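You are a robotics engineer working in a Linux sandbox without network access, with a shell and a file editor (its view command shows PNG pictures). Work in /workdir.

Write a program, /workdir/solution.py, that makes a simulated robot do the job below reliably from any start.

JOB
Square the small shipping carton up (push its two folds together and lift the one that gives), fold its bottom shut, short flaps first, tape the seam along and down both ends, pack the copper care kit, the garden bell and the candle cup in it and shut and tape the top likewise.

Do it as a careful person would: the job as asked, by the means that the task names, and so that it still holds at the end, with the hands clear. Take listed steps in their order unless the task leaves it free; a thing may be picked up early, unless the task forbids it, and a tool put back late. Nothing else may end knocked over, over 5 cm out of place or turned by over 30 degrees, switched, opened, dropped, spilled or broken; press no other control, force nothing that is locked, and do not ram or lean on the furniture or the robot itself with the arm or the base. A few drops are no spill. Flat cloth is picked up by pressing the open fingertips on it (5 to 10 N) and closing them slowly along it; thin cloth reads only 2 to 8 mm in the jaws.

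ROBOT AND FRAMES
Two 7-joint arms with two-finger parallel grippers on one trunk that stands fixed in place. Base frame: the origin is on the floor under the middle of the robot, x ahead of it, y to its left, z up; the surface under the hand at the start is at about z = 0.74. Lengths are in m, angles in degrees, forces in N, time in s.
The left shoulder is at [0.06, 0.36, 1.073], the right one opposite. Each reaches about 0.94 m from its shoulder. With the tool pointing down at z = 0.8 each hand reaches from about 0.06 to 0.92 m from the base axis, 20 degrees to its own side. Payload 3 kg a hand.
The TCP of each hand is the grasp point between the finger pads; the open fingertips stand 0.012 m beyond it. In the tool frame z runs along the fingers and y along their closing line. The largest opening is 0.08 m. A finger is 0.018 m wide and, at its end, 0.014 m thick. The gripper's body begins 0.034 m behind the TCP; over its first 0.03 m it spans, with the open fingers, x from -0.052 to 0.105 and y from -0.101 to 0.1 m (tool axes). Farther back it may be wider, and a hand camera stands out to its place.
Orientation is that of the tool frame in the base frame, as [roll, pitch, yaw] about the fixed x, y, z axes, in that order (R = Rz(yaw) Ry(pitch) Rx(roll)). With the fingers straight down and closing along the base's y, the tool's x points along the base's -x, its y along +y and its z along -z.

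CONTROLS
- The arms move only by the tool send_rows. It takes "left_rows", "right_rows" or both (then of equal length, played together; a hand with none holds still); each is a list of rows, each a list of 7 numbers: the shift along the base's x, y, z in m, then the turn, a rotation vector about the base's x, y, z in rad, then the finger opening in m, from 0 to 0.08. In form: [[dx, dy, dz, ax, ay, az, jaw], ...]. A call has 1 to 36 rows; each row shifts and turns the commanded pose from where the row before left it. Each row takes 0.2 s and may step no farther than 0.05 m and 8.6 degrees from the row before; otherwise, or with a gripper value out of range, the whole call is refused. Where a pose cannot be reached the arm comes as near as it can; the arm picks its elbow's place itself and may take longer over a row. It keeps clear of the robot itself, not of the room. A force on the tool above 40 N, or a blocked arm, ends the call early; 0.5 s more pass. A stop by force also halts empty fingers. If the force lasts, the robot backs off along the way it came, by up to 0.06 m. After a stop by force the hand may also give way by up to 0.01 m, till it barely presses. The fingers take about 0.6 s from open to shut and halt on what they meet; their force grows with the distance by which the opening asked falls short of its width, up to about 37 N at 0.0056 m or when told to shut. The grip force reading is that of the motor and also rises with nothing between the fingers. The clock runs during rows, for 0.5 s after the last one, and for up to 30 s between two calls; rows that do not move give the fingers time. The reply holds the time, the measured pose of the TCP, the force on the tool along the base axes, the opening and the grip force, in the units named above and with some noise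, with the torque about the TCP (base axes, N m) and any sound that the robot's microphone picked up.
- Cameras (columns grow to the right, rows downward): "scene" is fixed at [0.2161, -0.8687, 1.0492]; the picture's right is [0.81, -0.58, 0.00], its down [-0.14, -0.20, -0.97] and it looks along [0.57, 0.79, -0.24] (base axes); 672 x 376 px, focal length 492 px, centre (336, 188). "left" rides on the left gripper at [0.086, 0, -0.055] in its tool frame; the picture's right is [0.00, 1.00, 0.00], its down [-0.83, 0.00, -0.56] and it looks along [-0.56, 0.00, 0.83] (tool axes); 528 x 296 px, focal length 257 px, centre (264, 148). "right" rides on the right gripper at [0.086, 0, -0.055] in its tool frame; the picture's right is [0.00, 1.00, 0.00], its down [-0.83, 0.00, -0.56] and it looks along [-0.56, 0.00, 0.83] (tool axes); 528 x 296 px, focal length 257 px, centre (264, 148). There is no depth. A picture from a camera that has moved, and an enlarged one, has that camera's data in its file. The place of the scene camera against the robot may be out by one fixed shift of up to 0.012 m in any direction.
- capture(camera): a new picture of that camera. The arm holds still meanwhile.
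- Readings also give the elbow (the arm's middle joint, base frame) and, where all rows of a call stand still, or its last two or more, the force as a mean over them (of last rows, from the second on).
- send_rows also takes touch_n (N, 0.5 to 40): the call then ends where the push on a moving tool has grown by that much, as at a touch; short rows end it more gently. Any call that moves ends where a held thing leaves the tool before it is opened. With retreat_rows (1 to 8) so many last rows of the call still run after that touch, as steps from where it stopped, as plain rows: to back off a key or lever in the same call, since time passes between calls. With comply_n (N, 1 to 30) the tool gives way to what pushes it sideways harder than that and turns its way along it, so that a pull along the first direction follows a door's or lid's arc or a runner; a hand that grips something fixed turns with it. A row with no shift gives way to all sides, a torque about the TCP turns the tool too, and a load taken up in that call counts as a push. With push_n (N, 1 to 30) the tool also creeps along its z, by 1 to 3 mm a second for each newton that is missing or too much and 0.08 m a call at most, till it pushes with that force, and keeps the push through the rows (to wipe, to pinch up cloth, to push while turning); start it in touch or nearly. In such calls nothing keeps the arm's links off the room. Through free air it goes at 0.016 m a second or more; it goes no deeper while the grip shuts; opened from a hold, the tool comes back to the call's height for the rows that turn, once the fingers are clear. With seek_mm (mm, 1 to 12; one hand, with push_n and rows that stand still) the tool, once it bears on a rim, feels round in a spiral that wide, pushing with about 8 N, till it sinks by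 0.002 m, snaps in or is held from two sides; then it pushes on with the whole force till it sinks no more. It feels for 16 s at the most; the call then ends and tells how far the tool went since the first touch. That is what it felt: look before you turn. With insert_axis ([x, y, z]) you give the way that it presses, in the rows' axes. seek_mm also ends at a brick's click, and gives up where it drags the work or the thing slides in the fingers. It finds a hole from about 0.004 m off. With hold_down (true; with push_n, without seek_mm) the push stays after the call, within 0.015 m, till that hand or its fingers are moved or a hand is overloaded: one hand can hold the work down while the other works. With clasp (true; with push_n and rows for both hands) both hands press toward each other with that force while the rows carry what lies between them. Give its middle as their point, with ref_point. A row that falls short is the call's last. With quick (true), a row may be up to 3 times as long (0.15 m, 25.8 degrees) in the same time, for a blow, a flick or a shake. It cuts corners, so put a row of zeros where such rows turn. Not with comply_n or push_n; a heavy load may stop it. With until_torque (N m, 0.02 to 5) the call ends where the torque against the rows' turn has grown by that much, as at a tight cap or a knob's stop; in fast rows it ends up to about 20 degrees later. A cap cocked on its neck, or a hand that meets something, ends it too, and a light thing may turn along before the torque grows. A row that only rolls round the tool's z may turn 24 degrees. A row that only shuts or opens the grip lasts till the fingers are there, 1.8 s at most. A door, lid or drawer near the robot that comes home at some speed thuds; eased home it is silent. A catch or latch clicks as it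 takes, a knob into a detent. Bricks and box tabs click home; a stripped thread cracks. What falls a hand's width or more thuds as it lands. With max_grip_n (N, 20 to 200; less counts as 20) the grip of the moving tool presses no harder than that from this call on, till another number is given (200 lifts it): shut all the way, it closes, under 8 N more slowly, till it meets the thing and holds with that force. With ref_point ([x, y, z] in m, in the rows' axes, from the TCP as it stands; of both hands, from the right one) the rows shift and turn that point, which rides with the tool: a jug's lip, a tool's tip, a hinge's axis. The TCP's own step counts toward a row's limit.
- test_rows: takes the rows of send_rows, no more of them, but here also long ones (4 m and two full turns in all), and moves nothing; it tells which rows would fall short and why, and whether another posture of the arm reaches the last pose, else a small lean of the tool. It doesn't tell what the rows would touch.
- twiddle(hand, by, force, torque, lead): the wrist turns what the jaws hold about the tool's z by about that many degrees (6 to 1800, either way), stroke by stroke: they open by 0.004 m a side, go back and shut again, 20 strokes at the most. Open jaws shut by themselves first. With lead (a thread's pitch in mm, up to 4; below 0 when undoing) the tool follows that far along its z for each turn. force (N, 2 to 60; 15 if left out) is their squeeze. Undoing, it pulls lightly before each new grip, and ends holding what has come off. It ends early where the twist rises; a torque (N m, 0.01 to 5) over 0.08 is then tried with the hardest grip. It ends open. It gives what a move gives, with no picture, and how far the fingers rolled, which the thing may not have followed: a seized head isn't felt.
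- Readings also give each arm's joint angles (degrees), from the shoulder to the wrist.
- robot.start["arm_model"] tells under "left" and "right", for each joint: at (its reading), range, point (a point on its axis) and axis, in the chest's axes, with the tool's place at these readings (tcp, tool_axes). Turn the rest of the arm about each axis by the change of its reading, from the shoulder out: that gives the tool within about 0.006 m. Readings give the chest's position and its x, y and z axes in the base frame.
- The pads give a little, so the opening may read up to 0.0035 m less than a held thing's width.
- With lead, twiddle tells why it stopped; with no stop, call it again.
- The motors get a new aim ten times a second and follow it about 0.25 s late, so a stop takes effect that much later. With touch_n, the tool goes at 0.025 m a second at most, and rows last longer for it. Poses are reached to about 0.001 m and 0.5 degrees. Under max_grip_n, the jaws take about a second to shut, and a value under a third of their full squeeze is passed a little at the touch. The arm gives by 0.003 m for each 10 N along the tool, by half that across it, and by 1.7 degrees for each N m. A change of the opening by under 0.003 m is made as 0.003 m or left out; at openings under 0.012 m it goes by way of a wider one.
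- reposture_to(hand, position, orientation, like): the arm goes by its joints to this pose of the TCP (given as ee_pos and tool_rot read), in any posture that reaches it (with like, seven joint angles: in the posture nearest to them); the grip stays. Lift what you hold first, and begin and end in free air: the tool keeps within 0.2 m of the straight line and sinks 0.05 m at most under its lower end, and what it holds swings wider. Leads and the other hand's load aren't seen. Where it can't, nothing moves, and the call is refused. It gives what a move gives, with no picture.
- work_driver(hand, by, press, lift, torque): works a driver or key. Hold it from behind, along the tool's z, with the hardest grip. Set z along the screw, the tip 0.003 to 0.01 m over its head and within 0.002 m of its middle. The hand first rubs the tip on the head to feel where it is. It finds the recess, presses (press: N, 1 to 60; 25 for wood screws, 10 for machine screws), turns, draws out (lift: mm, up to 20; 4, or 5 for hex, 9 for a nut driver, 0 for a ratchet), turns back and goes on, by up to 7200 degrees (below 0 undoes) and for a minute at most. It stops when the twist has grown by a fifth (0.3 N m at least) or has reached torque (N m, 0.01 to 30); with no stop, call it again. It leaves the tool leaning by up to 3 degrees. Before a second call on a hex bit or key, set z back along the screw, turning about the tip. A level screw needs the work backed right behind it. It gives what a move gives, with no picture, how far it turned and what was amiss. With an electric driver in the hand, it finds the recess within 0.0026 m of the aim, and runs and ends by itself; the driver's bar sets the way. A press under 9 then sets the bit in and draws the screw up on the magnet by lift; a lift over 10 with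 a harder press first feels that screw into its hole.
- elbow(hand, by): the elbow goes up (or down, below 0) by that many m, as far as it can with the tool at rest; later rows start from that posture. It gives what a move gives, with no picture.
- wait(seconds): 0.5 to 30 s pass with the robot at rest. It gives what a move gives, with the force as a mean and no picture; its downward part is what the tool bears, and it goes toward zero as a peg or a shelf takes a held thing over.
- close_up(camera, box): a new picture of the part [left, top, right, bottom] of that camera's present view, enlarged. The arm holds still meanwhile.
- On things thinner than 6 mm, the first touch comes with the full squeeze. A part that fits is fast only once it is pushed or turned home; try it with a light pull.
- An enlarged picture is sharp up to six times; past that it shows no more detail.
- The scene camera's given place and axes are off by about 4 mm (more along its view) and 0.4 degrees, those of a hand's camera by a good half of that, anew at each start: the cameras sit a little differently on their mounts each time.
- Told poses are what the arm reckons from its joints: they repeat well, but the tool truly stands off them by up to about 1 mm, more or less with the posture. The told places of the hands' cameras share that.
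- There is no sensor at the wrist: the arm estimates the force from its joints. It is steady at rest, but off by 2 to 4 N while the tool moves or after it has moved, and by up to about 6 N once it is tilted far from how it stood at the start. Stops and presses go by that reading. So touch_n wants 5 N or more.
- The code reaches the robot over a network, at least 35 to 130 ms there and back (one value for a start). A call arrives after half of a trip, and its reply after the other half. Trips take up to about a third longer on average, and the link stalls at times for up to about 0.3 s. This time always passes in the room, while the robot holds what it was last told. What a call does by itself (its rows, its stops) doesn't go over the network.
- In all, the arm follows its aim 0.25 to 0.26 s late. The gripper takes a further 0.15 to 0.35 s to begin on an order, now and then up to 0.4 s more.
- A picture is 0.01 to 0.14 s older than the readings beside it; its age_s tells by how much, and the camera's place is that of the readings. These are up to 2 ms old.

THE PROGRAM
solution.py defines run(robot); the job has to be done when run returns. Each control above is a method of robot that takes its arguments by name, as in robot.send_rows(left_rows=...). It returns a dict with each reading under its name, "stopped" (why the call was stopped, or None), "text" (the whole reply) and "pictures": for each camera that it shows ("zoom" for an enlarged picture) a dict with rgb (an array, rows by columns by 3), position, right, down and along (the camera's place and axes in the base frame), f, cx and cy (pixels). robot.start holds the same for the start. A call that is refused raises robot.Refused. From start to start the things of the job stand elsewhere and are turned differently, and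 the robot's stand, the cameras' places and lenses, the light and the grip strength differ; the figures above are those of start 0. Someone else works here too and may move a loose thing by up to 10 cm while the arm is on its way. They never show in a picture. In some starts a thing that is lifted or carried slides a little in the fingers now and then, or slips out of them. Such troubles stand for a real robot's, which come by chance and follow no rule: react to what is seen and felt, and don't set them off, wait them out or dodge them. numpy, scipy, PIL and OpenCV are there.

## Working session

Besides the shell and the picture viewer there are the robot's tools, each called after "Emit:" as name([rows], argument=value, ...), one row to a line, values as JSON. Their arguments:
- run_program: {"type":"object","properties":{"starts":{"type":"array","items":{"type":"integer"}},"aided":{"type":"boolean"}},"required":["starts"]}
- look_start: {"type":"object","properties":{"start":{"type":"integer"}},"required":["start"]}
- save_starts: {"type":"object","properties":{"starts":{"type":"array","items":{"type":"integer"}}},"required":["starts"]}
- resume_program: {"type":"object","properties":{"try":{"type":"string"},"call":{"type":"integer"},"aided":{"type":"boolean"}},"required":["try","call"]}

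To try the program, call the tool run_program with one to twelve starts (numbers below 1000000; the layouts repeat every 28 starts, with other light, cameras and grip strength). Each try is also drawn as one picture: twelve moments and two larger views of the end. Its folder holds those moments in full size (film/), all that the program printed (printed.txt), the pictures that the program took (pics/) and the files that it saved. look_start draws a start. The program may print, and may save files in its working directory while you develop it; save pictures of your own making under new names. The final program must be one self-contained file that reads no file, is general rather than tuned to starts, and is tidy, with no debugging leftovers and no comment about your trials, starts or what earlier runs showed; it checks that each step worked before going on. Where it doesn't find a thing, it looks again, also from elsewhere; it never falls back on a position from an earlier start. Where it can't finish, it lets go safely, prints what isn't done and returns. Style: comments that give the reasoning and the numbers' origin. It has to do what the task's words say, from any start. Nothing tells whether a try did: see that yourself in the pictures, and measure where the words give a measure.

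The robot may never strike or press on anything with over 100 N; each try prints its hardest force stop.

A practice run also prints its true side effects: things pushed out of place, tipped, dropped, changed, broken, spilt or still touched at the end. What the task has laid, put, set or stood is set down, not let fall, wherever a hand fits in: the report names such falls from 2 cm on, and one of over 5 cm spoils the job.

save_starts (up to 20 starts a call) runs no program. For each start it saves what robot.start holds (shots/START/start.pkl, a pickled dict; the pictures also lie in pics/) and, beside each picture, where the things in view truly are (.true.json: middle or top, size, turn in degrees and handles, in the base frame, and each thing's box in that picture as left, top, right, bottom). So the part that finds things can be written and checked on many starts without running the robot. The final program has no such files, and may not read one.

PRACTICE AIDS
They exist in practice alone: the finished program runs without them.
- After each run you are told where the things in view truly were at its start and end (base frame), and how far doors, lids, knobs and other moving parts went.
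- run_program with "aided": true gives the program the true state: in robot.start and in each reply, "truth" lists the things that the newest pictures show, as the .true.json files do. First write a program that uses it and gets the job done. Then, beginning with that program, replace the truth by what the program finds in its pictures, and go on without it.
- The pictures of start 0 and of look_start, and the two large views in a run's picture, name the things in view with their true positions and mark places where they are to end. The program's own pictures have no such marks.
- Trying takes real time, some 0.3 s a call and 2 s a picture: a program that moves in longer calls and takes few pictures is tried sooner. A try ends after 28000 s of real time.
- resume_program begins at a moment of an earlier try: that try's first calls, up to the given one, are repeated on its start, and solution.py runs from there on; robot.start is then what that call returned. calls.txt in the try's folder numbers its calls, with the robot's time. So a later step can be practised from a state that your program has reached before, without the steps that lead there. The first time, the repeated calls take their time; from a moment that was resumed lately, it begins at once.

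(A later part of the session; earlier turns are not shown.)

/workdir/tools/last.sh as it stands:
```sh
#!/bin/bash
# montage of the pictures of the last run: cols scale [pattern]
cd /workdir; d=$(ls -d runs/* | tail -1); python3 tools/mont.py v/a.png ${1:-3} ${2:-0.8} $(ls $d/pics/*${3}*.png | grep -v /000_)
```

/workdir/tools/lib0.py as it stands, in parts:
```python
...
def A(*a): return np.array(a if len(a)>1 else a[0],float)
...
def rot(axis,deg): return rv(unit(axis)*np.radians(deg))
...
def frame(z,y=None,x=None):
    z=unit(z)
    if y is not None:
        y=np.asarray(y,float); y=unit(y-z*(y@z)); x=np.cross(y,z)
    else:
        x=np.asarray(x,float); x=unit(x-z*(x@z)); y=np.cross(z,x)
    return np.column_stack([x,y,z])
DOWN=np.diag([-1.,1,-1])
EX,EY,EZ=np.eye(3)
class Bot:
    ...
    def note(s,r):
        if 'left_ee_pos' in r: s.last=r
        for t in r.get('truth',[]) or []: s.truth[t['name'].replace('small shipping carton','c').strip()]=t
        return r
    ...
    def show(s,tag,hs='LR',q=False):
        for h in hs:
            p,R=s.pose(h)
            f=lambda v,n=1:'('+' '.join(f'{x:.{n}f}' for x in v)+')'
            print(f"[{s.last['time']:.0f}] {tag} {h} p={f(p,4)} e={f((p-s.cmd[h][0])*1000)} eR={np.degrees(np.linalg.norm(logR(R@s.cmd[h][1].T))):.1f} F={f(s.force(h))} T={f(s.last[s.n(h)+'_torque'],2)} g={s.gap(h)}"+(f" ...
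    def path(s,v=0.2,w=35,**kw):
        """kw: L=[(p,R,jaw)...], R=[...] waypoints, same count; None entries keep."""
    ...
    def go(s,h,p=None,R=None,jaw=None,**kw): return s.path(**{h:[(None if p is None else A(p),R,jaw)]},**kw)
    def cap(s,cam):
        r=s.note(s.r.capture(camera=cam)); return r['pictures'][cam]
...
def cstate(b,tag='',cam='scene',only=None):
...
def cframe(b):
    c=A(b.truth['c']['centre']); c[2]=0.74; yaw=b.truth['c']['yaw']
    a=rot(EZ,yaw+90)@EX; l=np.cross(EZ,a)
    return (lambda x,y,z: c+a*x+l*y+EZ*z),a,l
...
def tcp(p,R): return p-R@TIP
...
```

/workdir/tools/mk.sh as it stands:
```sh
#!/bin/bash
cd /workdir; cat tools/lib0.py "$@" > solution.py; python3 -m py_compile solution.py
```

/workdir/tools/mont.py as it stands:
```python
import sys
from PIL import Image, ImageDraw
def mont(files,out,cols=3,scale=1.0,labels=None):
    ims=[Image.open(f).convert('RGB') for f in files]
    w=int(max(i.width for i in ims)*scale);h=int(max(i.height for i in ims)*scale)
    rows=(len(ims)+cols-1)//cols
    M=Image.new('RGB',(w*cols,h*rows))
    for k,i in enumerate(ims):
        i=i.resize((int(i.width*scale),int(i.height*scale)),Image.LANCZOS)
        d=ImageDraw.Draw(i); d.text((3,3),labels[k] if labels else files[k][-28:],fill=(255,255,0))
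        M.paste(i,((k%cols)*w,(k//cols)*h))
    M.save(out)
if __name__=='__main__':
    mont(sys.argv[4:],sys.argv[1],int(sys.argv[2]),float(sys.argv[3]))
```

View /workdir/v/a.png

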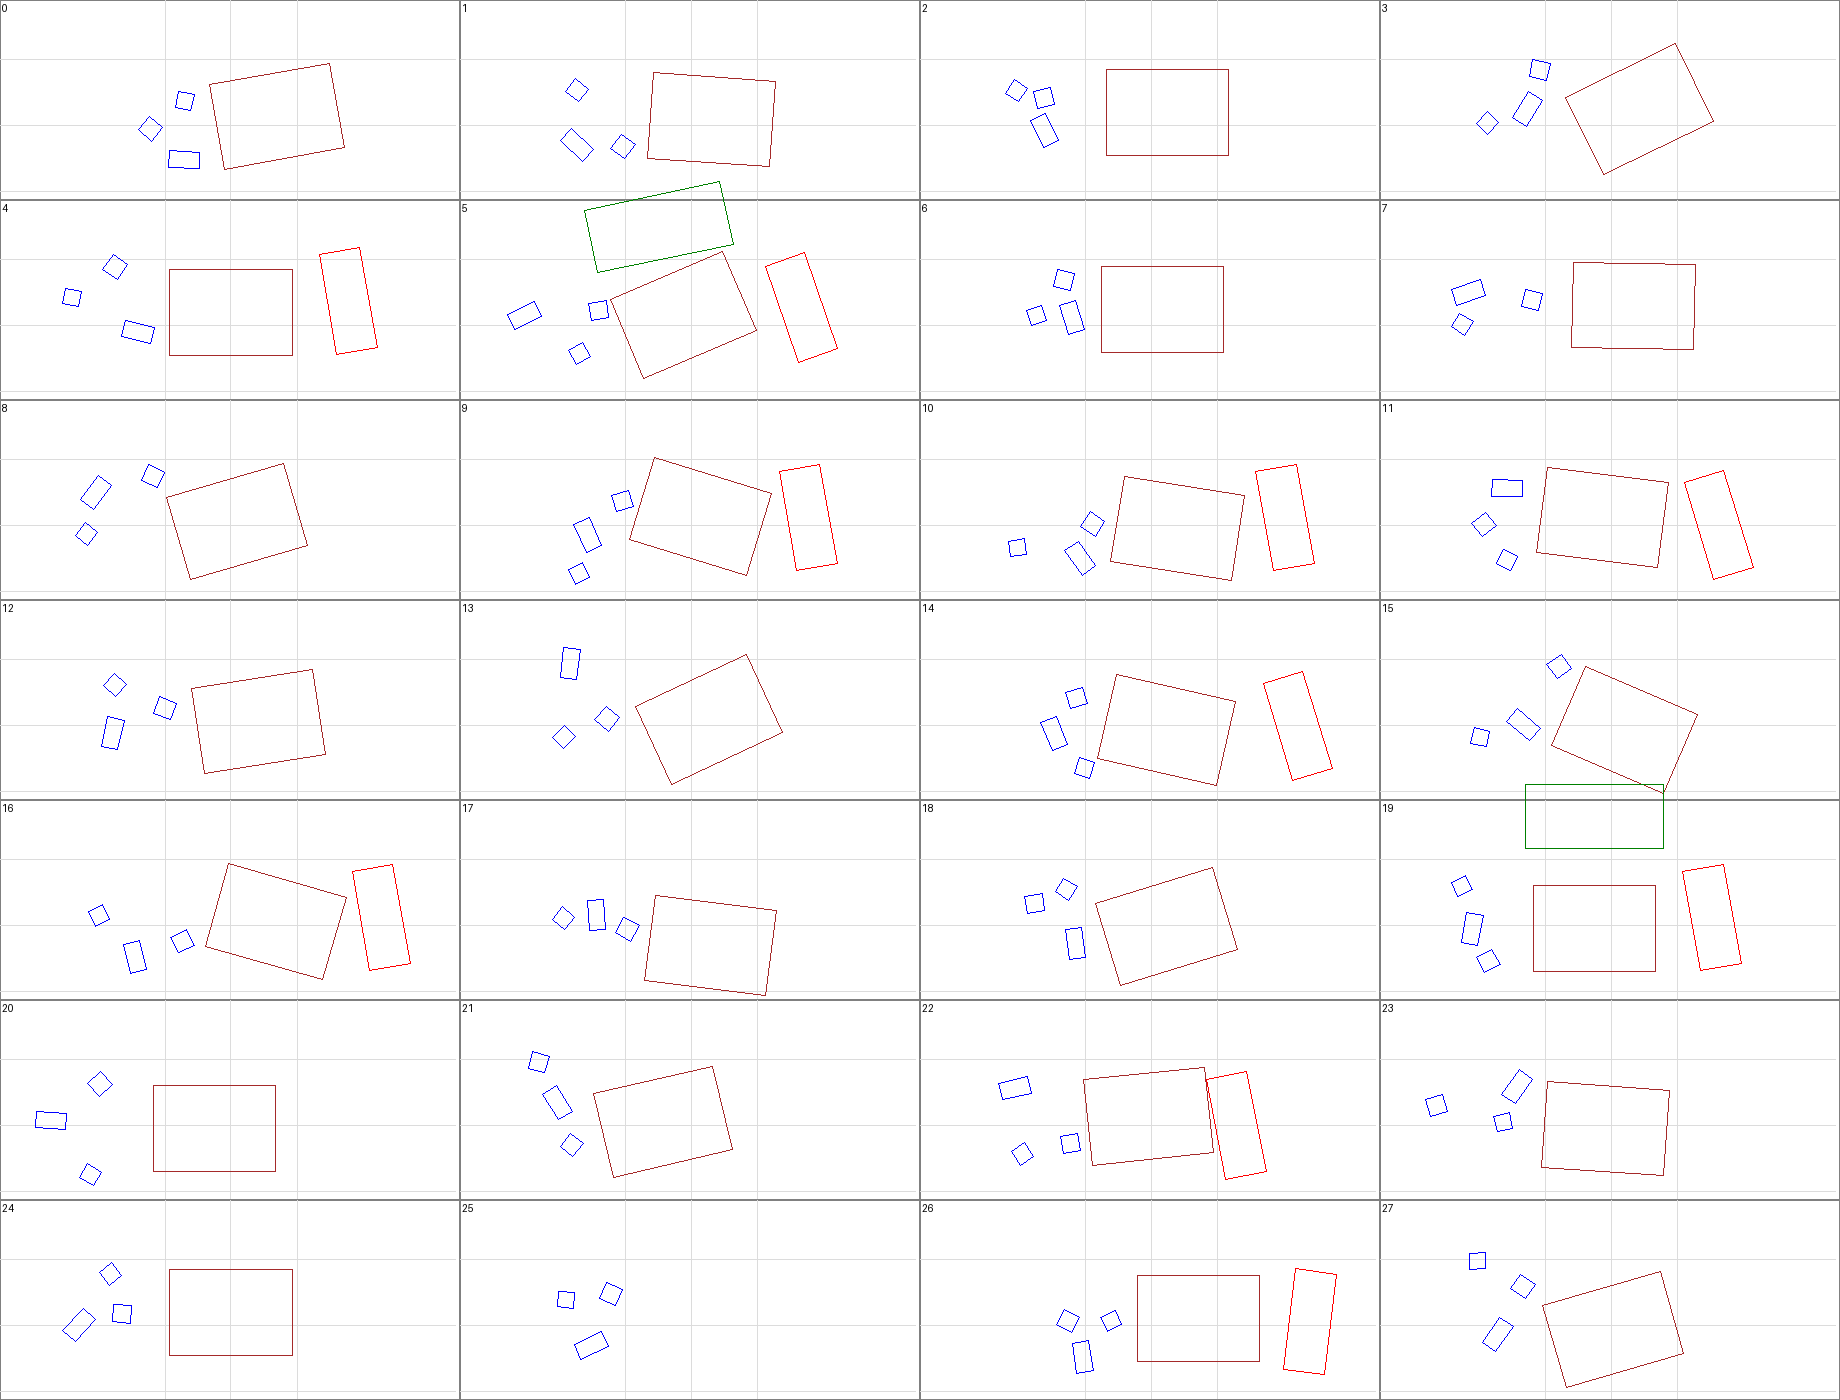

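```bash
cd /workdir; cat > ex/e13.py <<'E'
def run(robot):
    b=Bot(robot); cstate(b,'0',only='left wall')
    P,a,l=cframe(b); th=np.radians(b.truth['c left wall']['now'])
    h0=0.108; c0=P(0,-0.075/np.tan(th),0.0786)
    Rs={};offs={}
    for h,sg in (('L',1),('R',-1)):
        Rs[h]=rot(a,-sg*75)@frame(-EZ,x=sg*l); offs[h]=-a*0.02+EZ*(h0-0.0786)-l*(h0-0.0786)/np.tan(th)
    def pose(h,c,Q,gap): sg=1 if h=='L' else -1; return (tcp(c+Q@(offs[h]+l*sg*(0.1136+gap)),Q@Rs[h]),Q@Rs[h],0.03)
    def both(seq,**k): return b.path(**{h:[pose(h,*s) for s in seq] for h in 'LR'},**k)
    I=np.eye(3)
    both([(c0+EZ*0.1,I,0.04),(c0,I,0.015)]); b.show('pre',q=True)
    both([(c0,I,-0.0035)],v=0.02); b.show('clasp'); cstate(b,'clasp',only='left wall')
    c1=A(0.68,-0.1,0.74+0.1305)
    both([(c0+EZ*0.04,I,-0.0035)]+[(c1+EZ*0.035,rot(l,t),-0.0035) for t in (30,60,90)],v=0.1,w=25); b.show('turned',q=True); cstate(b,'turned',only='left wall')
    Q=rot(l,90)
    both([(c1+EZ*0.001,Q,-0.0035)],v=0.04); b.show('down')
    both([(c1+EZ*0.001,Q,0.02)],v=0.03); cstate(b,'free')
    b.path(L=[(b.cmd['L'][0]+EY*0.05+EZ*0.15,)],R=[(b.cmd['R'][0]-EY*0.05+EZ*0.15,)])
    b.path(L=[(A(0.6,0.15,1.1),DOWN)],R=[(A(0.6,-0.35,1.1),DOWN)]); b.show('end',q=True); cstate(b,'end'); print(b.truth['c inside'])
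E
tools/mk.sh ex/e13.py; tail -3 runs/024_start20/calls.txt
```

```text
25 62.9 s capture
26 73.5 s wait
27 73.6 s capture
```

Emit:
resume_program(try="024_start20", call=25, aided=true)

```text
start 20: the program ran to its end; ended at 81 s after 12 calls; force stops 1, the hardest at 48 N; side effects: none; picture: runs/026_start20/film.png
truly, at the start (base frame, m): small shipping carton middle [0.69, -0.075, 0.742], turned -90.0 degrees; copper care kit middle [0.715, 0.345, 0.756], turned 86.0 degrees; small shipping carton inside top [0.64, -0.075, 0.818], turned -90.0 degrees; garden bell middle [0.826, 0.197, 0.765], turned -48.0 degrees; candle cup middle [0.55, 0.226, 0.759], turned -122.0 degrees; small shipping carton back bottom flap middle [0.596, -0.225, 0.751], turned to 0.0 degrees (shut 90.0, open 0.0); small shipping carton right bottom flap middle [0.6, -0.26, 0.744], turned to -0.0 degrees (shut 90.0, open 0.0); small shipping carton front bottom flap middle [0.596, -0.075, 0.742], turned to 0.0 degrees (shut 90.0, open 0.0); small shipping carton back wall middle [0.69, -0.225, 0.751], turned to 178.0 degrees (shut 90.0, open 0.0); small shipping carton left bottom flap middle [0.6, -0.04, 0.748], turned to 0.0 degrees (shut 90.0, open 0.0); small shipping carton right wall middle [0.69, -0.26, 0.744], turned to 2.0 degrees (shut 90.0, open 0.0); small shipping carton left wall middle [0.69, -0.04, 0.748], turned to 2.0 degrees (shut 90.0, open 0.0); small shipping carton back top flap middle [0.784, -0.225, 0.751], turned to 0.0 degrees (shut 90.0, open 0.0); small shipping carton right top flap middle [0.78, -0.26, 0.744], turned to -0.0 degrees (shut 90.0, open 0.0); small shipping carton front top flap middle [0.784, -0.075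, 0.742], turned to 0.0 degrees (shut 90.0, open 0.0); small shipping carton left top flap middle [0.78, -0.04, 0.748], turned to 0.0 degrees (shut 90.0, open 0.0)
truly, at the end (base frame, m): small shipping carton middle [0.604, -0.091, 0.871], turned -90.0 degrees; copper care kit middle [0.715, 0.345, 0.756], turned 86.0 degrees; small shipping carton inside top [0.681, -0.091, 0.921], turned -90.0 degrees; garden bell middle [0.826, 0.197, 0.765], turned -48.0 degrees; candle cup middle [0.55, 0.226, 0.759], turned -122.0 degrees; small shipping carton right bottom flap middle [0.68, -0.212, 0.961], turned to 0.0 degrees (shut 90.0, open 0.0); small shipping carton left bottom flap middle [0.68, 0.012, 0.961], turned to -0.0 degrees (shut 90.0, open 0.0); small shipping carton front bottom flap middle [0.604, -0.091, 0.965], turned to 0.2 degrees (shut 90.0, open 0.0); small shipping carton right wall middle [0.68, -0.212, 0.871], turned to 83.2 degrees (shut 90.0, open 0.0); small shipping carton left wall middle [0.68, 0.012, 0.871], turned to 83.2 degrees (shut 90.0, open 0.0); small shipping carton back bottom flap middle [0.757, -0.108, 0.965], turned to 0.0 degrees (shut 90.0, open 0.0); small shipping carton right top flap middle [0.68, -0.212, 0.782], turned to 0.0 degrees (shut 90.0, open 0.0); small shipping carton left top flap middle [0.68, 0.012, 0.782], turned to -0.0 degrees (shut 90.0, open 0.0); small shipping carton back wall middle [0.757, -0.108, 0.871], turned to 96.8 degrees (shut 90.0, open 0.0); red tape gun middle [0.724, -0.506, 0.769], turned 10.0 degrees; small shipping carton front top flap middle [0.604, -0.091, 0.778], turned to 0.1 degrees (shut 90.0, open 0.0)
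truly, parts that move: small shipping carton back bottom flap turns from 90 (shut) to 0 (open) degrees: 0 at the start, 0 to 0 on the way, 0 at the end; small shipping carton right bottom flap turns from 90 (shut) to 0 (open) degrees: -0 at the start, -0 to -0 on the way, 0 at the end; small shipping carton front bottom flap turns from 90 (shut) to 0 (open) degrees: 0 at the start, 0 to 0.2 on the way, 0.2 at the end; small shipping carton back wall turns from 90 (shut) to 0 (open) degrees: 178 at the start, 45 to 178 on the way, 96.8 at the end; small shipping carton left bottom flap turns from 90 (shut) to 0 (open) degrees: 0 at the start, 0 to 0 on the way, -0 at the end; small shipping carton right wall turns from 90 (shut) to 0 (open) degrees: 2 at the start, 2 to 135 on the way, 83.2 at the end; small shipping carton left wall turns from 90 (shut) to 0 (open) degrees: 2 at the start, 2 to 135 on the way, 83.2 at the end; small shipping carton back top flap turns from 90 (shut) to 0 (open) degrees: 0 at the start, 0 to 0.1 on the way, 0.1 at the end
  <0> c=[0.689, -0.083, 0.742] yaw=-90.0 tilt=0 lw=83.8 
[66] pre L p=(0.6692 0.0483 0.8425) e=(0.2 0.1 0.1) eR=0.3 F=(-0.4 5.0 1.8) T=(-0.34 0.36 0.21) g=0.0301 q=(-35 72 60 103 37 33 -126)
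[66] pre R p=(0.6695 -0.2372 0.8435) e=(0.5 -0.3 1.1) eR=0.1 F=(1.4 1.4 1.2) T=(0.11 -0.10 -0.29) g=0.0301 q=(-31 50 30 103 59 66 -140)
[68] clasp L p=(0.6705 0.0338 0.8426) e=(1.5 4.1 0.2) eR=0.1 F=(0.4 9.8 1.2) T=(-0.39 0.41 0.23) g=0.0301
[68] clasp R p=(0.6701 -0.2220 0.8428) e=(1.1 -3.6 0.4) eR=0.3 F=(1.2 -4.8 2.0) T=(-0.02 -0.02 -0.37) g=0.0301
  <clasp> c=[0.689, -0.082, 0.742] yaw=-90.0 tilt=0 lw=83.5 
[72] turned L p=(0.7058 0.0251 0.9251) e=(2.0 4.3 -0.4) eR=0.3 F=(-0.3 9.0 -0.3) T=(-0.44 0.50 0.69) g=0.0301 q=(-22 69 50 79 47 68 -34)
[72] turned R p=(0.7047 -0.2307 0.9258) e=(0.9 -3.5 0.3) eR=0.2 F=(1.9 -4.3 2.0) T=(-0.29 -0.15 -0.30) g=0.0301 q=(-25 58 25 79 58 95 -41)
  <turned> c=[0.604, -0.09, 0.905] yaw=-90.0 tilt=90 lw=83.3 
[74] down L p=(0.7056 0.0245 0.8915) e=(1.8 3.7 -0.0) eR=0.4 F=(-0.4 11.4 -1.0) T=(-0.45 0.27 0.52) g=0.0301
[74] down R p=(0.7050 -0.2312 0.8920) e=(1.2 -4.0 0.5) eR=0.3 F=(1.5 -3.9 2.0) T=(-0.15 -0.13 -0.23) g=0.0301
  <free> c=[0.604, -0.091, 0.871] yaw=-90.0 tilt=90 bbf=0.0 btf=0.1 bw=96.8 fbf=0.2 ftf=0.1 lbf=-0.0 ltf=-0.0 lw=83.2 rbf=0.0 rtf=0.0 rw=83.2 
[80] end L p=(0.6004 0.1512 1.1011) e=(0.4 1.2 1.1) eR=0.4 F=(0.1 0.7 1.3) T=(-0.10 0.18 -0.01) g=0.0301 q=(-18 5 41 109 -4 67 24)
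[80] end R p=(0.6006 -0.3497 1.1020) e=(0.6 0.3 2.0) eR=0.2 F=(0.9 0.6 0.4) T=(-0.21 0.19 -0.12) g=0.0301 q=(-18 -3 19 117 1 66 0)
  <end> c=[0.604, -0.091, 0.871] yaw=-90.0 tilt=90 bbf=0.0 bw=96.8 fbf=0.2 ftf=0.1 lbf=-0.0 ltf=-0.0 lw=83.2 rbf=0.0 rtf=0.0 rw=83.2 
{'name': 'small shipping carton inside', 'top': [0.681, -0.091, 0.921], 'size': [0.208, 0.138], 'yaw': -90.0}
```

```bash
cd /workdir; tools/last.sh 3 0.8 _scene
```

```text
(no output)
```

View /workdir/v/a.png

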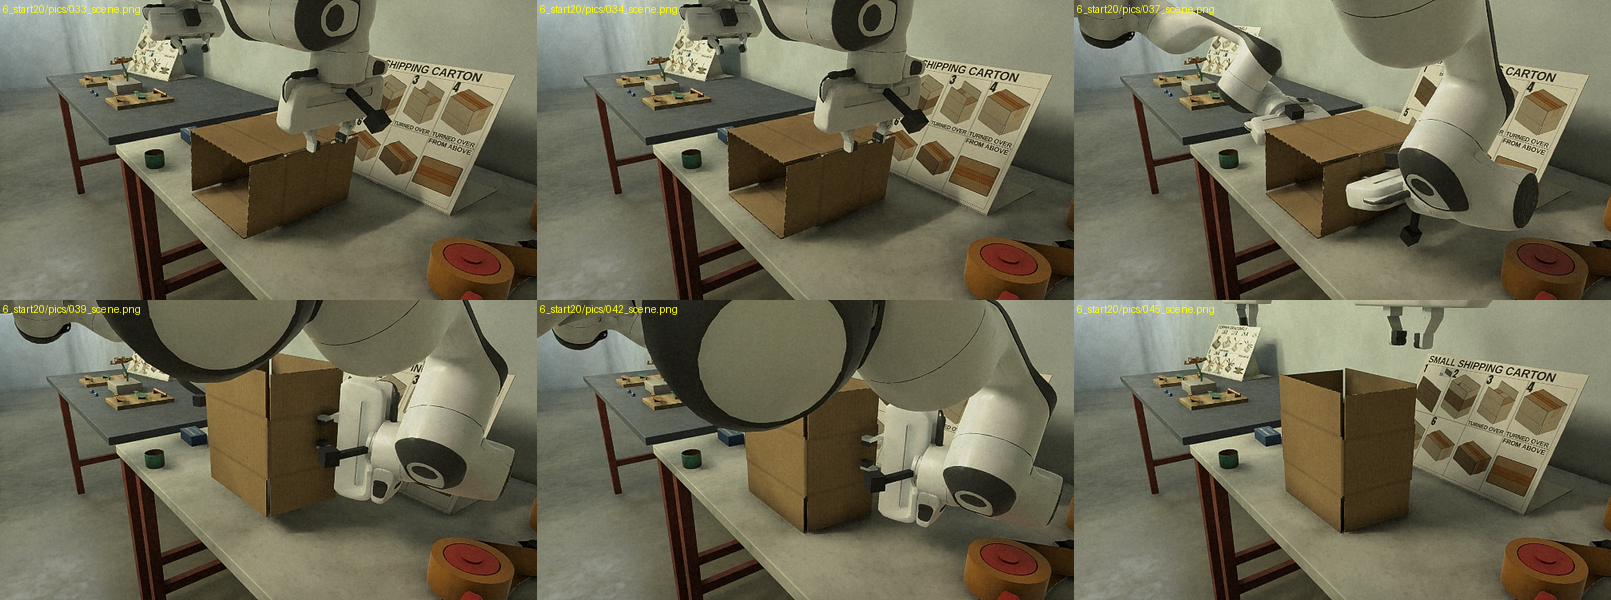

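```bash
cd /workdir; cat > ex/e14.py <<'E'
def run(robot):
    b=Bot(robot); cstate(b,'0')
    C=(A(b.truth['c left wall']['centre'])+A(b.truth['c right wall']['centre']))/2; l=EY; s=EX
    zs=C[2]+0.052
    def pose(h,i,u,tilt=45):
        sg=1 if h=='L' else -1
        R=rot(s,-sg*(90-tilt))@frame(-EZ,x=sg*l)
        p=A(C[0],C[1],zs+u)+l*sg*(0.11-i)
        return p-R@A(0.009,0,0.012),R,0.06
    def both(seq,**k): return b.path(**{h:[pose(h,*x) for x in seq] for h in 'LR'},**k)
    both([(-0.05,0.1),(-0.03,0.035)]); b.show('pre',q=True)
    for i,u in ((0,0.035),(0.016,0.025),(0.016,0.005),(0.016,-0.005),(0.016,-0.012),(0.016,-0.016)):
        both([(i,u)],v=0.03); b.show((i,u)); cstate(b,(i,u))
    b.cap('left')
    both([(0.016,0.02),(-0.03,0.05)],v=0.04); cstate(b,'rel')
E
tools/mk.sh ex/e14.py; tail -2 runs/026_start20/calls.txt
```

```text
36 80.5 s send_rows
37 80.6 s capture
```

Emit:
resume_program(try="026_start20", call=37, aided=true)

```text
start 20: the program ran to its end; ended at 96 s after 17 calls; force stops 0; side effects: none; picture: runs/027_start20/film.png
truly, at the start (base frame, m): small shipping carton middle [0.69, -0.075, 0.742], turned -90.0 degrees; copper care kit middle [0.715, 0.345, 0.756], turned 86.0 degrees; small shipping carton inside top [0.64, -0.075, 0.818], turned -90.0 degrees; garden bell middle [0.826, 0.197, 0.765], turned -48.0 degrees; candle cup middle [0.55, 0.226, 0.759], turned -122.0 degrees; small shipping carton back bottom flap middle [0.596, -0.225, 0.751], turned to 0.0 degrees (shut 90.0, open 0.0); small shipping carton right bottom flap middle [0.6, -0.26, 0.744], turned to -0.0 degrees (shut 90.0, open 0.0); small shipping carton front bottom flap middle [0.596, -0.075, 0.742], turned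 to 0.0 degrees (shut 90.0, open 0.0); small shipping carton back wall middle [0.69, -0.225, 0.751], turned to 178.0 degrees (shut 90.0, open 0.0); small shipping carton left bottom flap middle [0.6, -0.04, 0.748], turned to 0.0 degrees (shut 90.0, open 0.0); small shipping carton right wall middle [0.69, -0.26, 0.744], turned to 2.0 degrees (shut 90.0, open 0.0); small shipping carton left wall middle [0.69, -0.04, 0.748], turned to 2.0 degrees (shut 90.0, open 0.0); small shipping carton back top flap middle [0.784, -0.225, 0.751], turned to 0.0 degrees (shut 90.0, open 0.0); small shipping carton right top flap middle [0.78, -0.26, 0.744], turned to -0.0 degrees (shut 90.0, open 0.0); small shipping carton front top flap middle [0.784, -0.075, 0.742], turned to 0.0 degrees (shut 90.0, open 0.0); small shipping carton left top flap middle [0.78, -0.04, 0.748], turned to 0.0 degrees (shut 90.0, open 0.0)
truly, at the end (base frame, m): small shipping carton middle [0.602, -0.1, 0.871], turned -90.0 degrees; copper care kit middle [0.715, 0.345, 0.756], turned 86.0 degrees; candle cup middle [0.55, 0.226, 0.759], turned -122.0 degrees; small shipping carton right bottom flap middle [0.68, -0.178, 0.94], turned to 63.7 degrees (shut 90.0, open 0.0); small shipping carton left bottom flap middle [0.678, -0.023, 0.939], turned to 65.8 degrees (shut 90.0, open 0.0); small shipping carton left wall middle [0.679, 0.012, 0.871], turned to 89.4 degrees (shut 90.0, open 0.0); small shipping carton right wall middle [0.68, -0.212, 0.871], turned to 89.4 degrees (shut 90.0, open 0.0); small shipping carton back bottom flap middle [0.756, -0.1, 0.965], turned to -0.0 degrees (shut 90.0, open 0.0); small shipping carton front bottom flap middle [0.602, -0.1, 0.965], turned to 0.2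 degrees (shut 90.0, open 0.0); small shipping carton back wall middle [0.756, -0.1, 0.871], turned to 90.6 degrees (shut 90.0, open 0.0); small shipping carton right top flap middle [0.68, -0.212, 0.782], turned to 0.0 degrees (shut 90.0, open 0.0); small shipping carton front top flap middle [0.603, -0.1, 0.778], turned to 1.0 degrees (shut 90.0, open 0.0); red tape gun middle [0.724, -0.506, 0.769], turned 10.0 degrees; carton leaflet middle [1.029, -0.15, 0.873], turned -90.0 degrees
truly, parts that move: small shipping carton back bottom flap turns from 90 (shut) to 0 (open) degrees: 0 at the start, 0 to 0 on the way, -0 at the end; small shipping carton right bottom flap turns from 90 (shut) to 0 (open) degrees: -0 at the start, -0 to 123.5 on the way, 63.7 at the end; small shipping carton front bottom flap turns from 90 (shut) to 0 (open) degrees: 0 at the start, 0 to 0.2 on the way, 0.2 at the end; small shipping carton back wall turns from 90 (shut) to 0 (open) degrees: 178 at the start, 90.2 to 178 on the way, 90.6 at the end; small shipping carton left bottom flap turns from 90 (shut) to 0 (open) degrees: 0 at the start, 0 to 127.9 on the way, 65.8 at the end; small shipping carton right wall turns from 90 (shut) to 0 (open) degrees: 2 at the start, 2 to 89.8 on the way, 89.4 at the end; small shipping carton left wall turns from 90 (shut) to 0 (open) degrees: 2 at the start, 2 to 89.8 on the way, 89.4 at the end; small shipping carton back top flap turns from 90 (shut) to 0 (open) degrees: 0 at the start, 0 to 1.5 on the way, 0.7 at the end
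1 108 45 58 -116)
[86] (0, 0.035) L p=(0.6804 0.0148 0.9731) e=(0.4 2.7 0.3) eR=0.2 F=(1.9 10.5 1.5) T=(-0.21 0.40 -0.16) g=0.0599
[86] (0, 0.035) R p=(0.6803 -0.2149 0.9735) e=(0.3 -2.8 0.7) eR=0.5 F=(1.5 -5.4 -0.4) T=(0.05 -0.01 -0.32) g=0.0599
  <(0, 0.035)> c=[0.603, -0.101, 0.873] yaw=-90.0 tilt=90 bbf=0.0 btf=0.1 bw=90.2 fbf=0.2 ftf=0.1 lbf=15.6 ltf=-0.0 lw=89.8 rbf=17.7 rtf=0.0 rw=89.8 
[88] (0.016, 0.025) L p=(0.6804 -0.0020 0.9643) e=(0.4 1.9 1.5) eR=0.2 F=(1.3 5.9 5.3) T=(-0.17 0.36 -0.14) g=0.0599
[88] (0.016, 0.025) R p=(0.6812 -0.1982 0.9647) e=(1.2 -2.1 1.9) eR=0.3 F=(0.7 -4.3 3.9) T=(-0.30 -0.13 -0.09) g=0.0599
  <(0.016, 0.025)> c=[0.603, -0.101, 0.871] yaw=-90.0 tilt=90 bbf=0.0 btf=1.5 bw=90.4 fbf=0.2 ftf=0.3 lbf=37.7 ltf=-0.0 lw=89.6 rbf=39.3 rtf=0.0 rw=89.6 
[89] (0.016, 0.005) L p=(0.6796 -0.0052 0.9495) e=(-0.4 -1.3 6.7) eR=0.2 F=(0.1 1.2 12.6) T=(-0.43 0.23 0.25) g=0.0599
[89] (0.016, 0.005) R p=(0.6805 -0.1945 0.9492) e=(0.5 1.6 6.4) eR=0.2 F=(0.6 2.4 14.1) T=(-0.23 0.03 -0.23) g=0.0599
  <(0.016, 0.005)> c=[0.603, -0.101, 0.871] yaw=-90.0 tilt=90 bbf=0.0 btf=1.2 bw=90.4 fbf=0.2 ftf=0.7 lbf=63.0 ltf=-0.0 lw=89.6 rbf=66.4 rtf=0.0 rw=89.6 
[90] (0.016, -0.005) L p=(0.6795 -0.0072 0.9375) e=(-0.5 -3.3 4.7) eR=0.2 F=(0.0 0.5 8.5) T=(-0.64 0.40 0.28) g=0.0599
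[90] (0.016, -0.005) R p=(0.6807 -0.1944 0.9394) e=(0.7 1.7 6.6) eR=0.2 F=(1.4 1.9 13.3) T=(-0.07 -0.17 -0.25) g=0.0599
  <(0.016, -0.005)> c=[0.603, -0.101, 0.871] yaw=-90.0 tilt=90 bbf=0.0 btf=1.1 bw=90.4 fbf=0.2 ftf=0.7 lbf=97.1 ltf=-0.0 lw=89.6 rbf=93.2 rtf=0.0 rw=89.6 
[92] (0.016, -0.012) L p=(0.6793 -0.0052 0.9299) e=(-0.7 -1.3 4.1) eR=0.2 F=(-1.0 1.7 8.1) T=(-0.52 0.31 0.25) g=0.0601
[92] (0.016, -0.012) R p=(0.6803 -0.1954 0.9306) e=(0.3 0.7 4.8) eR=0.1 F=(1.6 2.2 10.2) T=(-0.26 -0.10 -0.13) g=0.0599
  <(0.016, -0.012)> c=[0.603, -0.101, 0.871] yaw=-90.0 tilt=90 bbf=0.0 btf=1.0 bw=90.4 fbf=0.2 ftf=0.9 lbf=117.8 ltf=-0.0 lw=89.6 rbf=115.0 rtf=0.0 rw=89.6 
[92] (0.016, -0.016) L p=(0.6795 -0.0048 0.9259) e=(-0.5 -0.9 4.1) eR=0.2 F=(-0.1 1.2 7.6) T=(-0.62 0.28 0.15) g=0.0599
[92] (0.016, -0.016) R p=(0.6800 -0.1947 0.9265) e=(0.0 1.4 4.7) eR=0.1 F=(0.9 2.1 10.1) T=(-0.13 -0.23 -0.36) g=0.0599
  <(0.016, -0.016)> c=[0.603, -0.101, 0.871] yaw=-90.0 tilt=90 bbf=0.0 btf=1.0 bw=90.4 fbf=0.2 ftf=0.9 lbf=127.9 ltf=-0.0 lw=89.6 rbf=123.5 rtf=0.0 rw=89.6 
  <rel> c=[0.602, -0.1, 0.871] yaw=-90.0 tilt=90 bbf=-0.0 btf=0.7 bw=90.6 fbf=0.2 ftf=1.0 lbf=65.8 lw=89.4 rbf=63.7 rtf=0.0 rw=89.4
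```

```bash
cd /workdir; d=$(ls -d runs/* | tail -1); python3 tools/mont.py v/a.png 3 0.8 $(ls $d/pics/*.png | tail -6)
```

```text
(no output)
```

View /workdir/v/a.png

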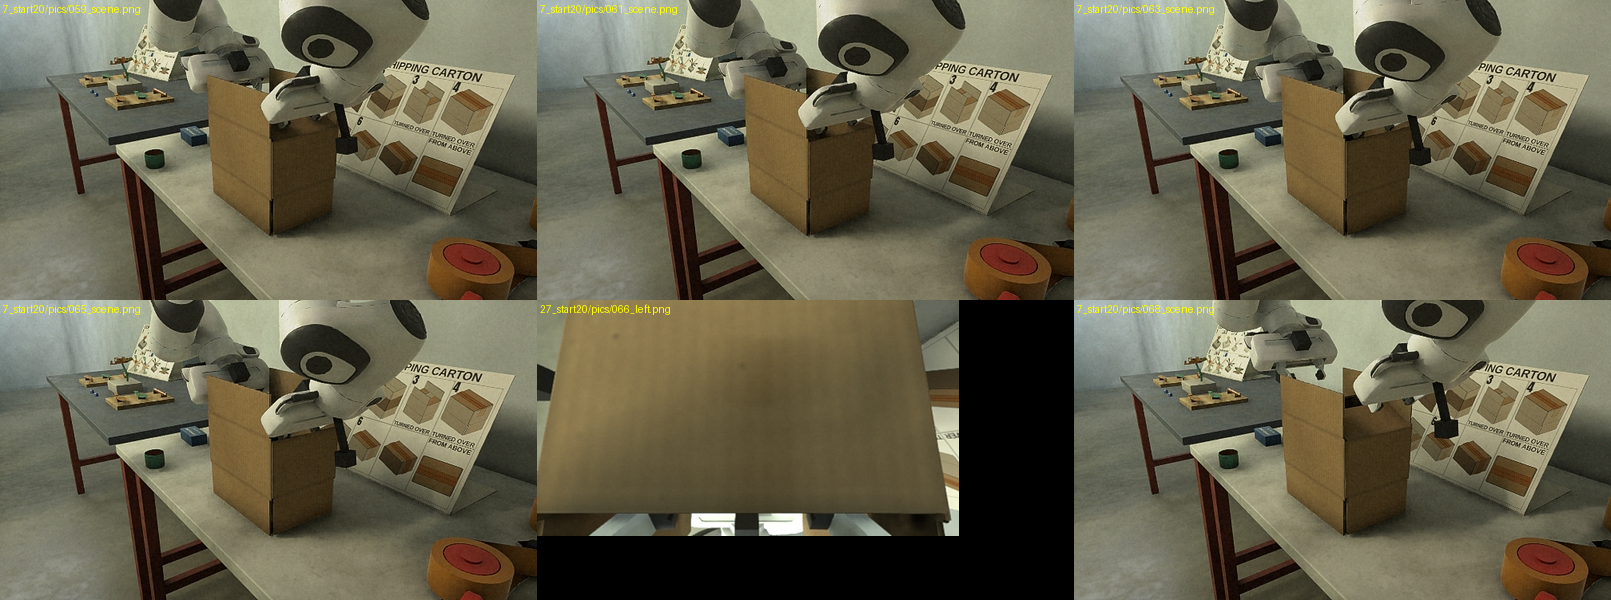

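```bash
cd /workdir; cat > ex/e15.py <<'E'
def run(robot):
    b=Bot(robot); cstate(b,'0')
    C=(A(b.truth['c left wall']['centre'])+A(b.truth['c right wall']['centre']))/2
    b.path(L=[(A(0.62,0.2,1.1),)],R=[(A(0.7,-0.25,1.1),)])
    off=A(0.0768,0,0.118); R0=rot(EZ,90)@DOWN
    b.go('R',C+off+EZ*0.05,R0,0.04); b.go('R',C+off,v=0.08); b.go('R',jaw=0); b.show('pinch','R',True)
    C1=A(0.68,-0.12,C[2])
    b.path(R=[(C+(C1-C)*t/90+rot(EZ,-t)@off,rot(EZ,-t)@R0) for t in (15,30,45,60,75,90)],v=0.1,w=25); b.go('R',jaw=0.04); b.go('R',b.cmd['R'][0]+EZ*0.06); cstate(b,'yawed')
    C=(A(b.truth['c left wall']['centre'])+A(b.truth['c right wall']['centre']))/2; print(C)
    zs=C[2]+0.0555; l=EY; s=EX
    def pose(h,i,u,tilt=45):
        sg=1 if h=='L' else -1
        R=rot(s,-sg*(90-tilt))@frame(-EZ,x=sg*l)
        p=A(C[0],C[1],zs+u)+l*sg*(0.075-i)
        return p-R@A(0.009,0,0.012),R,0.06
    def both(seq,**k): return b.path(**{h:[pose(h,*x) for x in seq] for h in 'LR'},**k)
    both([(-0.06,0.12),(-0.03,0.05)]); b.show('pre',q=True)
    for i,u in ((-0.005,0.05),(0.01,0.048),(0.025,0.04),(0.045,0.025),(0.05,0.003)):
        both([(i,u)],v=0.03); b.show((i,u)); cstate(b,(i,u),only='bottom')
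    both([(0.045,0.025),(0.01,0.05),(-0.03,0.07)],v=0.04); cstate(b,'rel')
E
tools/mk.sh ex/e15.py; tail -1 runs/027_start20/calls.txt
```

```text
54 95.8 s capture
```

Emit:
resume_program(try="027_start20", call=54, aided=true)

```text
start 20: the program ran to its end; ended at 122 s after 22 calls; force stops 4, the hardest at 47 N; side effects: ship carton back bottom is still touched; ship carton front bottom is still touched; picture: runs/028_start20/film.png
truly, at the start (base frame, m): small shipping carton middle [0.69, -0.075, 0.742], turned -90.0 degrees; copper care kit middle [0.715, 0.345, 0.756], turned 86.0 degrees; small shipping carton inside top [0.64, -0.075, 0.818], turned -90.0 degrees; garden bell middle [0.826, 0.197, 0.765], turned -48.0 degrees; candle cup middle [0.55, 0.226, 0.759], turned -122.0 degrees; small shipping carton back bottom flap middle [0.596, -0.225, 0.751], turned to 0.0 degrees (shut 90.0, open 0.0); small shipping carton right bottom flap middle [0.6, -0.26, 0.744], turned to -0.0 degrees (shut 90.0, open 0.0); small shipping carton front bottom flap middle [0.596, -0.075, 0.742], turned to 0.0 degrees (shut 90.0, open 0.0); small shipping carton back wall middle [0.69, -0.225, 0.751], turned to 178.0 degrees (shut 90.0, open 0.0); small shipping carton left bottom flap middle [0.6, -0.04, 0.748], turned to 0.0 degrees (shut 90.0, open 0.0); small shipping carton right wall middle [0.69, -0.26, 0.744], turned to 2.0 degrees (shut 90.0, open 0.0); small shipping carton left wall middle [0.69, -0.04, 0.748], turned to 2.0 degrees (shut 90.0, open 0.0); small shipping carton back top flap middle [0.784, -0.225, 0.751], turned to 0.0 degrees (shut 90.0, open 0.0); small shipping carton right top flap middle [0.78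, -0.26, 0.744], turned to -0.0 degrees (shut 90.0, open 0.0); small shipping carton front top flap middle [0.784, -0.075, 0.742], turned to 0.0 degrees (shut 90.0, open 0.0); small shipping carton left top flap middle [0.78, -0.04, 0.748], turned to 0.0 degrees (shut 90.0, open 0.0)
truly, at the end (base frame, m): small shipping carton middle [0.697, -0.048, 0.871], turned 179.0 degrees; copper care kit middle [0.715, 0.345, 0.756], turned 86.0 degrees; small shipping carton inside top [0.696, -0.125, 0.921], turned 179.0 degrees; garden bell middle [0.826, 0.197, 0.765], turned -48.0 degrees; candle cup middle [0.55, 0.226, 0.759], turned -122.0 degrees; small shipping carton front bottom flap middle [0.697, -0.052, 0.965], turned to 6.1 degrees (shut 90.0, open 0.0); small shipping carton back bottom flap middle [0.695, -0.198, 0.965], turned to 5.8 degrees (shut 90.0, open 0.0); small shipping carton back wall middle [0.694, -0.202, 0.871], turned to 90.2 degrees (shut 90.0, open 0.0); small shipping carton left bottom flap middle [0.773, -0.126, 0.939], turned to 65.8 degrees (shut 90.0, open 0.0); small shipping carton right bottom flap middle [0.618, -0.124, 0.94], turned to 63.8 degrees (shut 90.0, open 0.0); small shipping carton left wall middle [0.808, -0.127, 0.871], turned to 89.8 degrees (shut 90.0, open 0.0); small shipping carton right wall middle [0.584, -0.123, 0.871], turned to 89.8 degrees (shut 90.0, open 0.0); small shipping carton front top flap middle [0.697, -0.048, 0.778], turned to -0.3 degrees (shut 90.0, open 0.0); small shipping carton back top flap middle [0.694, -0.201, 0.778], turned to 1.1 degrees (shut 90.0, open 0.0); small shipping carton left top flap middle [0.808, -0.127, 0.782], turned to -0.0 degrees (shut 90.0, open 0.0); small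 shipping carton right top flap middle [0.584, -0.123, 0.782], turned to 0.0 degrees (shut 90.0, open 0.0)
truly, parts that move: small shipping carton back bottom flap turns from 90 (shut) to 0 (open) degrees: 0 at the start, -0.1 to 6.2 on the way, 5.8 at the end; small shipping carton right bottom flap turns from 90 (shut) to 0 (open) degrees: -0 at the start, -0 to 123.5 on the way, 63.8 at the end; small shipping carton front bottom flap turns from 90 (shut) to 0 (open) degrees: 0 at the start, 0 to 6.4 on the way, 6.1 at the end; small shipping carton back wall turns from 90 (shut) to 0 (open) degrees: 178 at the start, 90.1 to 178 on the way, 90.2 at the end; small shipping carton left bottom flap turns from 90 (shut) to 0 (open) degrees: 0 at the start, 0 to 127.9 on the way, 65.8 at the end; small shipping carton right wall turns from 90 (shut) to 0 (open) degrees: 2 at the start, 2 to 89.9 on the way, 89.8 at the end; small shipping carton left wall turns from 90 (shut) to 0 (open) degrees: 2 at the start, 2 to 89.9 on the way, 89.8 at the end; small shipping carton back top flap turns from 90 (shut) to 0 (open) degrees: 0 at the start, 0 to 1.5 on the way, 1.1 at the end
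-0.1205  0.871 ]
[113] pre L p=(0.6827 -0.0127 0.9919) e=(-0.8 0.7 0.6) eR=0.2 F=(-2.1 2.6 0.1) T=(-0.27 0.08 0.18) g=0.0599 q=(-20 43 54 99 14 35 -80)
[113] pre R p=(0.6839 -0.2281 0.9920) e=(0.4 -0.5 0.7) eR=0.2 F=(1.0 0.5 2.0) T=(-0.24 -0.02 -0.24) g=0.0601 q=(-6 22 9 107 49 62 -116)
[114] (-0.005, 0.05) L p=(0.6849 -0.0336 0.9915) e=(1.4 4.8 0.2) eR=0.3 F=(-1.3 12.7 2.1) T=(-0.43 0.08 -0.02) g=0.0601
[114] (-0.005, 0.05) R p=(0.6848 -0.2077 0.9916) e=(1.3 -5.1 0.3) eR=0.3 F=(2.0 -7.2 0.4) T=(-0.26 0.03 -0.24) g=0.0601
  <(-0.005, 0.05)> c=[0.689, -0.044, 0.872] yaw=180.0 tilt=90 bbf=5.8 fbf=6.2 lbf=65.9 rbf=63.7 
[116] (0.01, 0.048) L p=(0.6887 -0.0361 0.9914) e=(5.2 17.3 2.1) eR=0.6 F=(-2.4 37.7 5.9) T=(-0.32 0.13 -0.61) g=0.0605
[116] (0.01, 0.048) R p=(0.6880 -0.2090 0.9916) e=(4.5 -21.4 2.3) eR=1.0 F=(2.6 -31.8 1.9) T=(-0.25 0.13 0.10) g=0.0601
  <(0.01, 0.048)> c=[0.693, -0.046, 0.871] yaw=179.0 tilt=90 bbf=6.2 fbf=6.4 lbf=65.9 rbf=63.9 
STOPPED stopped in row 2 (left hand): the force on the tool passed its limit at 45 N (the readings
[117] (0.025, 0.04) L p=(0.6892 -0.0359 0.9917) e=(0.0 0.0 0.0) eR=0.0 F=(-1.4 6.6 1.8) T=(-0.31 0.07 0.08) g=0.0599
[117] (0.025, 0.04) R p=(0.6884 -0.2103 0.9917) e=(0.0 0.0 0.0) eR=0.0 F=(0.7 -1.9 1.8) T=(-0.10 -0.08 -0.18) g=0.0605
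  <(0.025, 0.04)> c=[0.693, -0.046, 0.871] yaw=179.0 tilt=90 bbf=5.8 fbf=6.1 lbf=65.8 rbf=63.8 
STOPPED stopped in row 5 (left hand): the force on the tool passed its limit at 47 N (the readings
[118] (0.045, 0.025) L p=(0.6937 -0.0367 0.9894) e=(0.0 0.0 0.0) eR=0.0 F=(1.1 7.3 4.0) T=(-0.19 0.35 -0.16) g=0.0599
[118] (0.045, 0.025) R p=(0.6907 -0.2116 0.9904) e=(0.0 0.0 0.0) eR=0.0 F=(0.4 -3.2 2.6) T=(-0.29 0.11 -0.09) g=0.0605
  <(0.045, 0.025)> c=[0.695, -0.047, 0.871] yaw=179.0 tilt=90 bbf=5.9 fbf=5.9 lbf=65.8 rbf=63.8 
STOPPED stopped in row 6 (left hand): the force on the tool passed its limit at 45 N (the readings
[120] (0.05, 0.003) L p=(0.6965 -0.0372 0.9845) e=(0.0 0.0 0.0) eR=0.0 F=(-0.1 8.5 1.7) T=(-0.35 0.20 -0.06) g=0.0601
[120] (0.05, 0.003) R p=(0.6926 -0.2128 0.9861) e=(0.0 0.0 0.0) eR=0.0 F=(0.9 -4.0 1.8) T=(-0.16 -0.24 -0.26) g=0.0601
  <(0.05, 0.003)> c=[0.696, -0.048, 0.871] yaw=179.0 tilt=90 bbf=5.8 fbf=6.1 lbf=65.8 rbf=63.8 
STOPPED stopped in row 4 (left hand): the force on the tool passed its limit at 44 N (the readings
  <rel> c=[0.697, -0.048, 0.871] yaw=179.0 tilt=90 bbf=5.8 btf=1.1 bw=90.2 fbf=6.1 ftf=-0.3 lbf=65.8 ltf=-0.0 lw=89.8 rbf=63.8 rtf=0.0 rw=89.8
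```

```bash
cd /workdir; d=$(ls -d runs/* | tail -1); python3 tools/mont.py v/a.png 3 0.8 $(ls $d/pics/*.png | tail -7 | head -1) $(ls $d/pics/*.png | tail -2)
```

```text
(no output)
```

View /workdir/v/a.png

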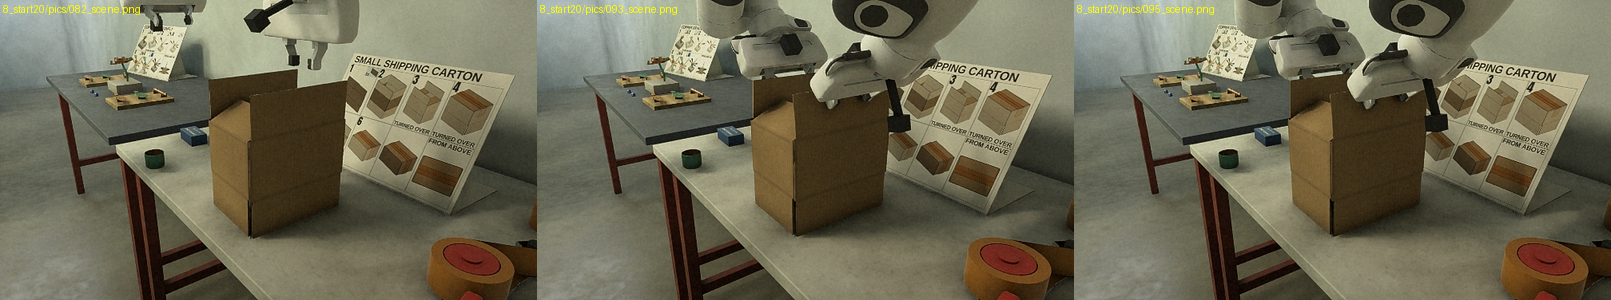

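```bash
cd /workdir; tail -8 runs/027_start20/calls.txt | tr '\n' ';'; cat > ex/e16.py <<'E'
def run(robot):
    b=Bot(robot)
    C=A(0.68,-0.1,0.871); l=EY; s=EX
    zs=C[2]+0.052
    def pose(h,i,u,tilt=45):
        sg=1 if h=='L' else -1
        R=rot(s,-sg*(90-tilt))@frame(-EZ,x=sg*l)
        p=A(C[0],C[1],zs+u)+l*sg*(0.11-i)
        return p-R@A(0.009,0,0.012),R,0.06
    def both(seq,**k): return b.path(**{h:[pose(h,*x) for x in seq] for h in 'LR'},**k)
    for T,i,u,tilt in ((10,0.02,-0.018,45),(30,0.02,-0.018,45),(1,0.018,-0.026,55),(1,0.014,-0.030,65),(30,0.014,-0.030,65)):
        both([(0.02,-0.005,tilt),(i,u,tilt)],v=0.05); b.note(robot.wait(seconds=T)); b.show((T,i,u,tilt)); cstate(b,'held',only='t bottom')
        both([(0.02,-0.005,tilt),(0.02,0.02,45)],v=0.05); cstate(b,'rel',only='t bottom')
E
tools/mk.sh ex/e16.py
```

```text
47 90.6 s capture;48 91.6 s send_rows;49 91.7 s capture;50 92.5 s send_rows;51 92.6 s capture;52 92.7 s capture;53 95.7 s send_rows;54 95.8 s capture;
```

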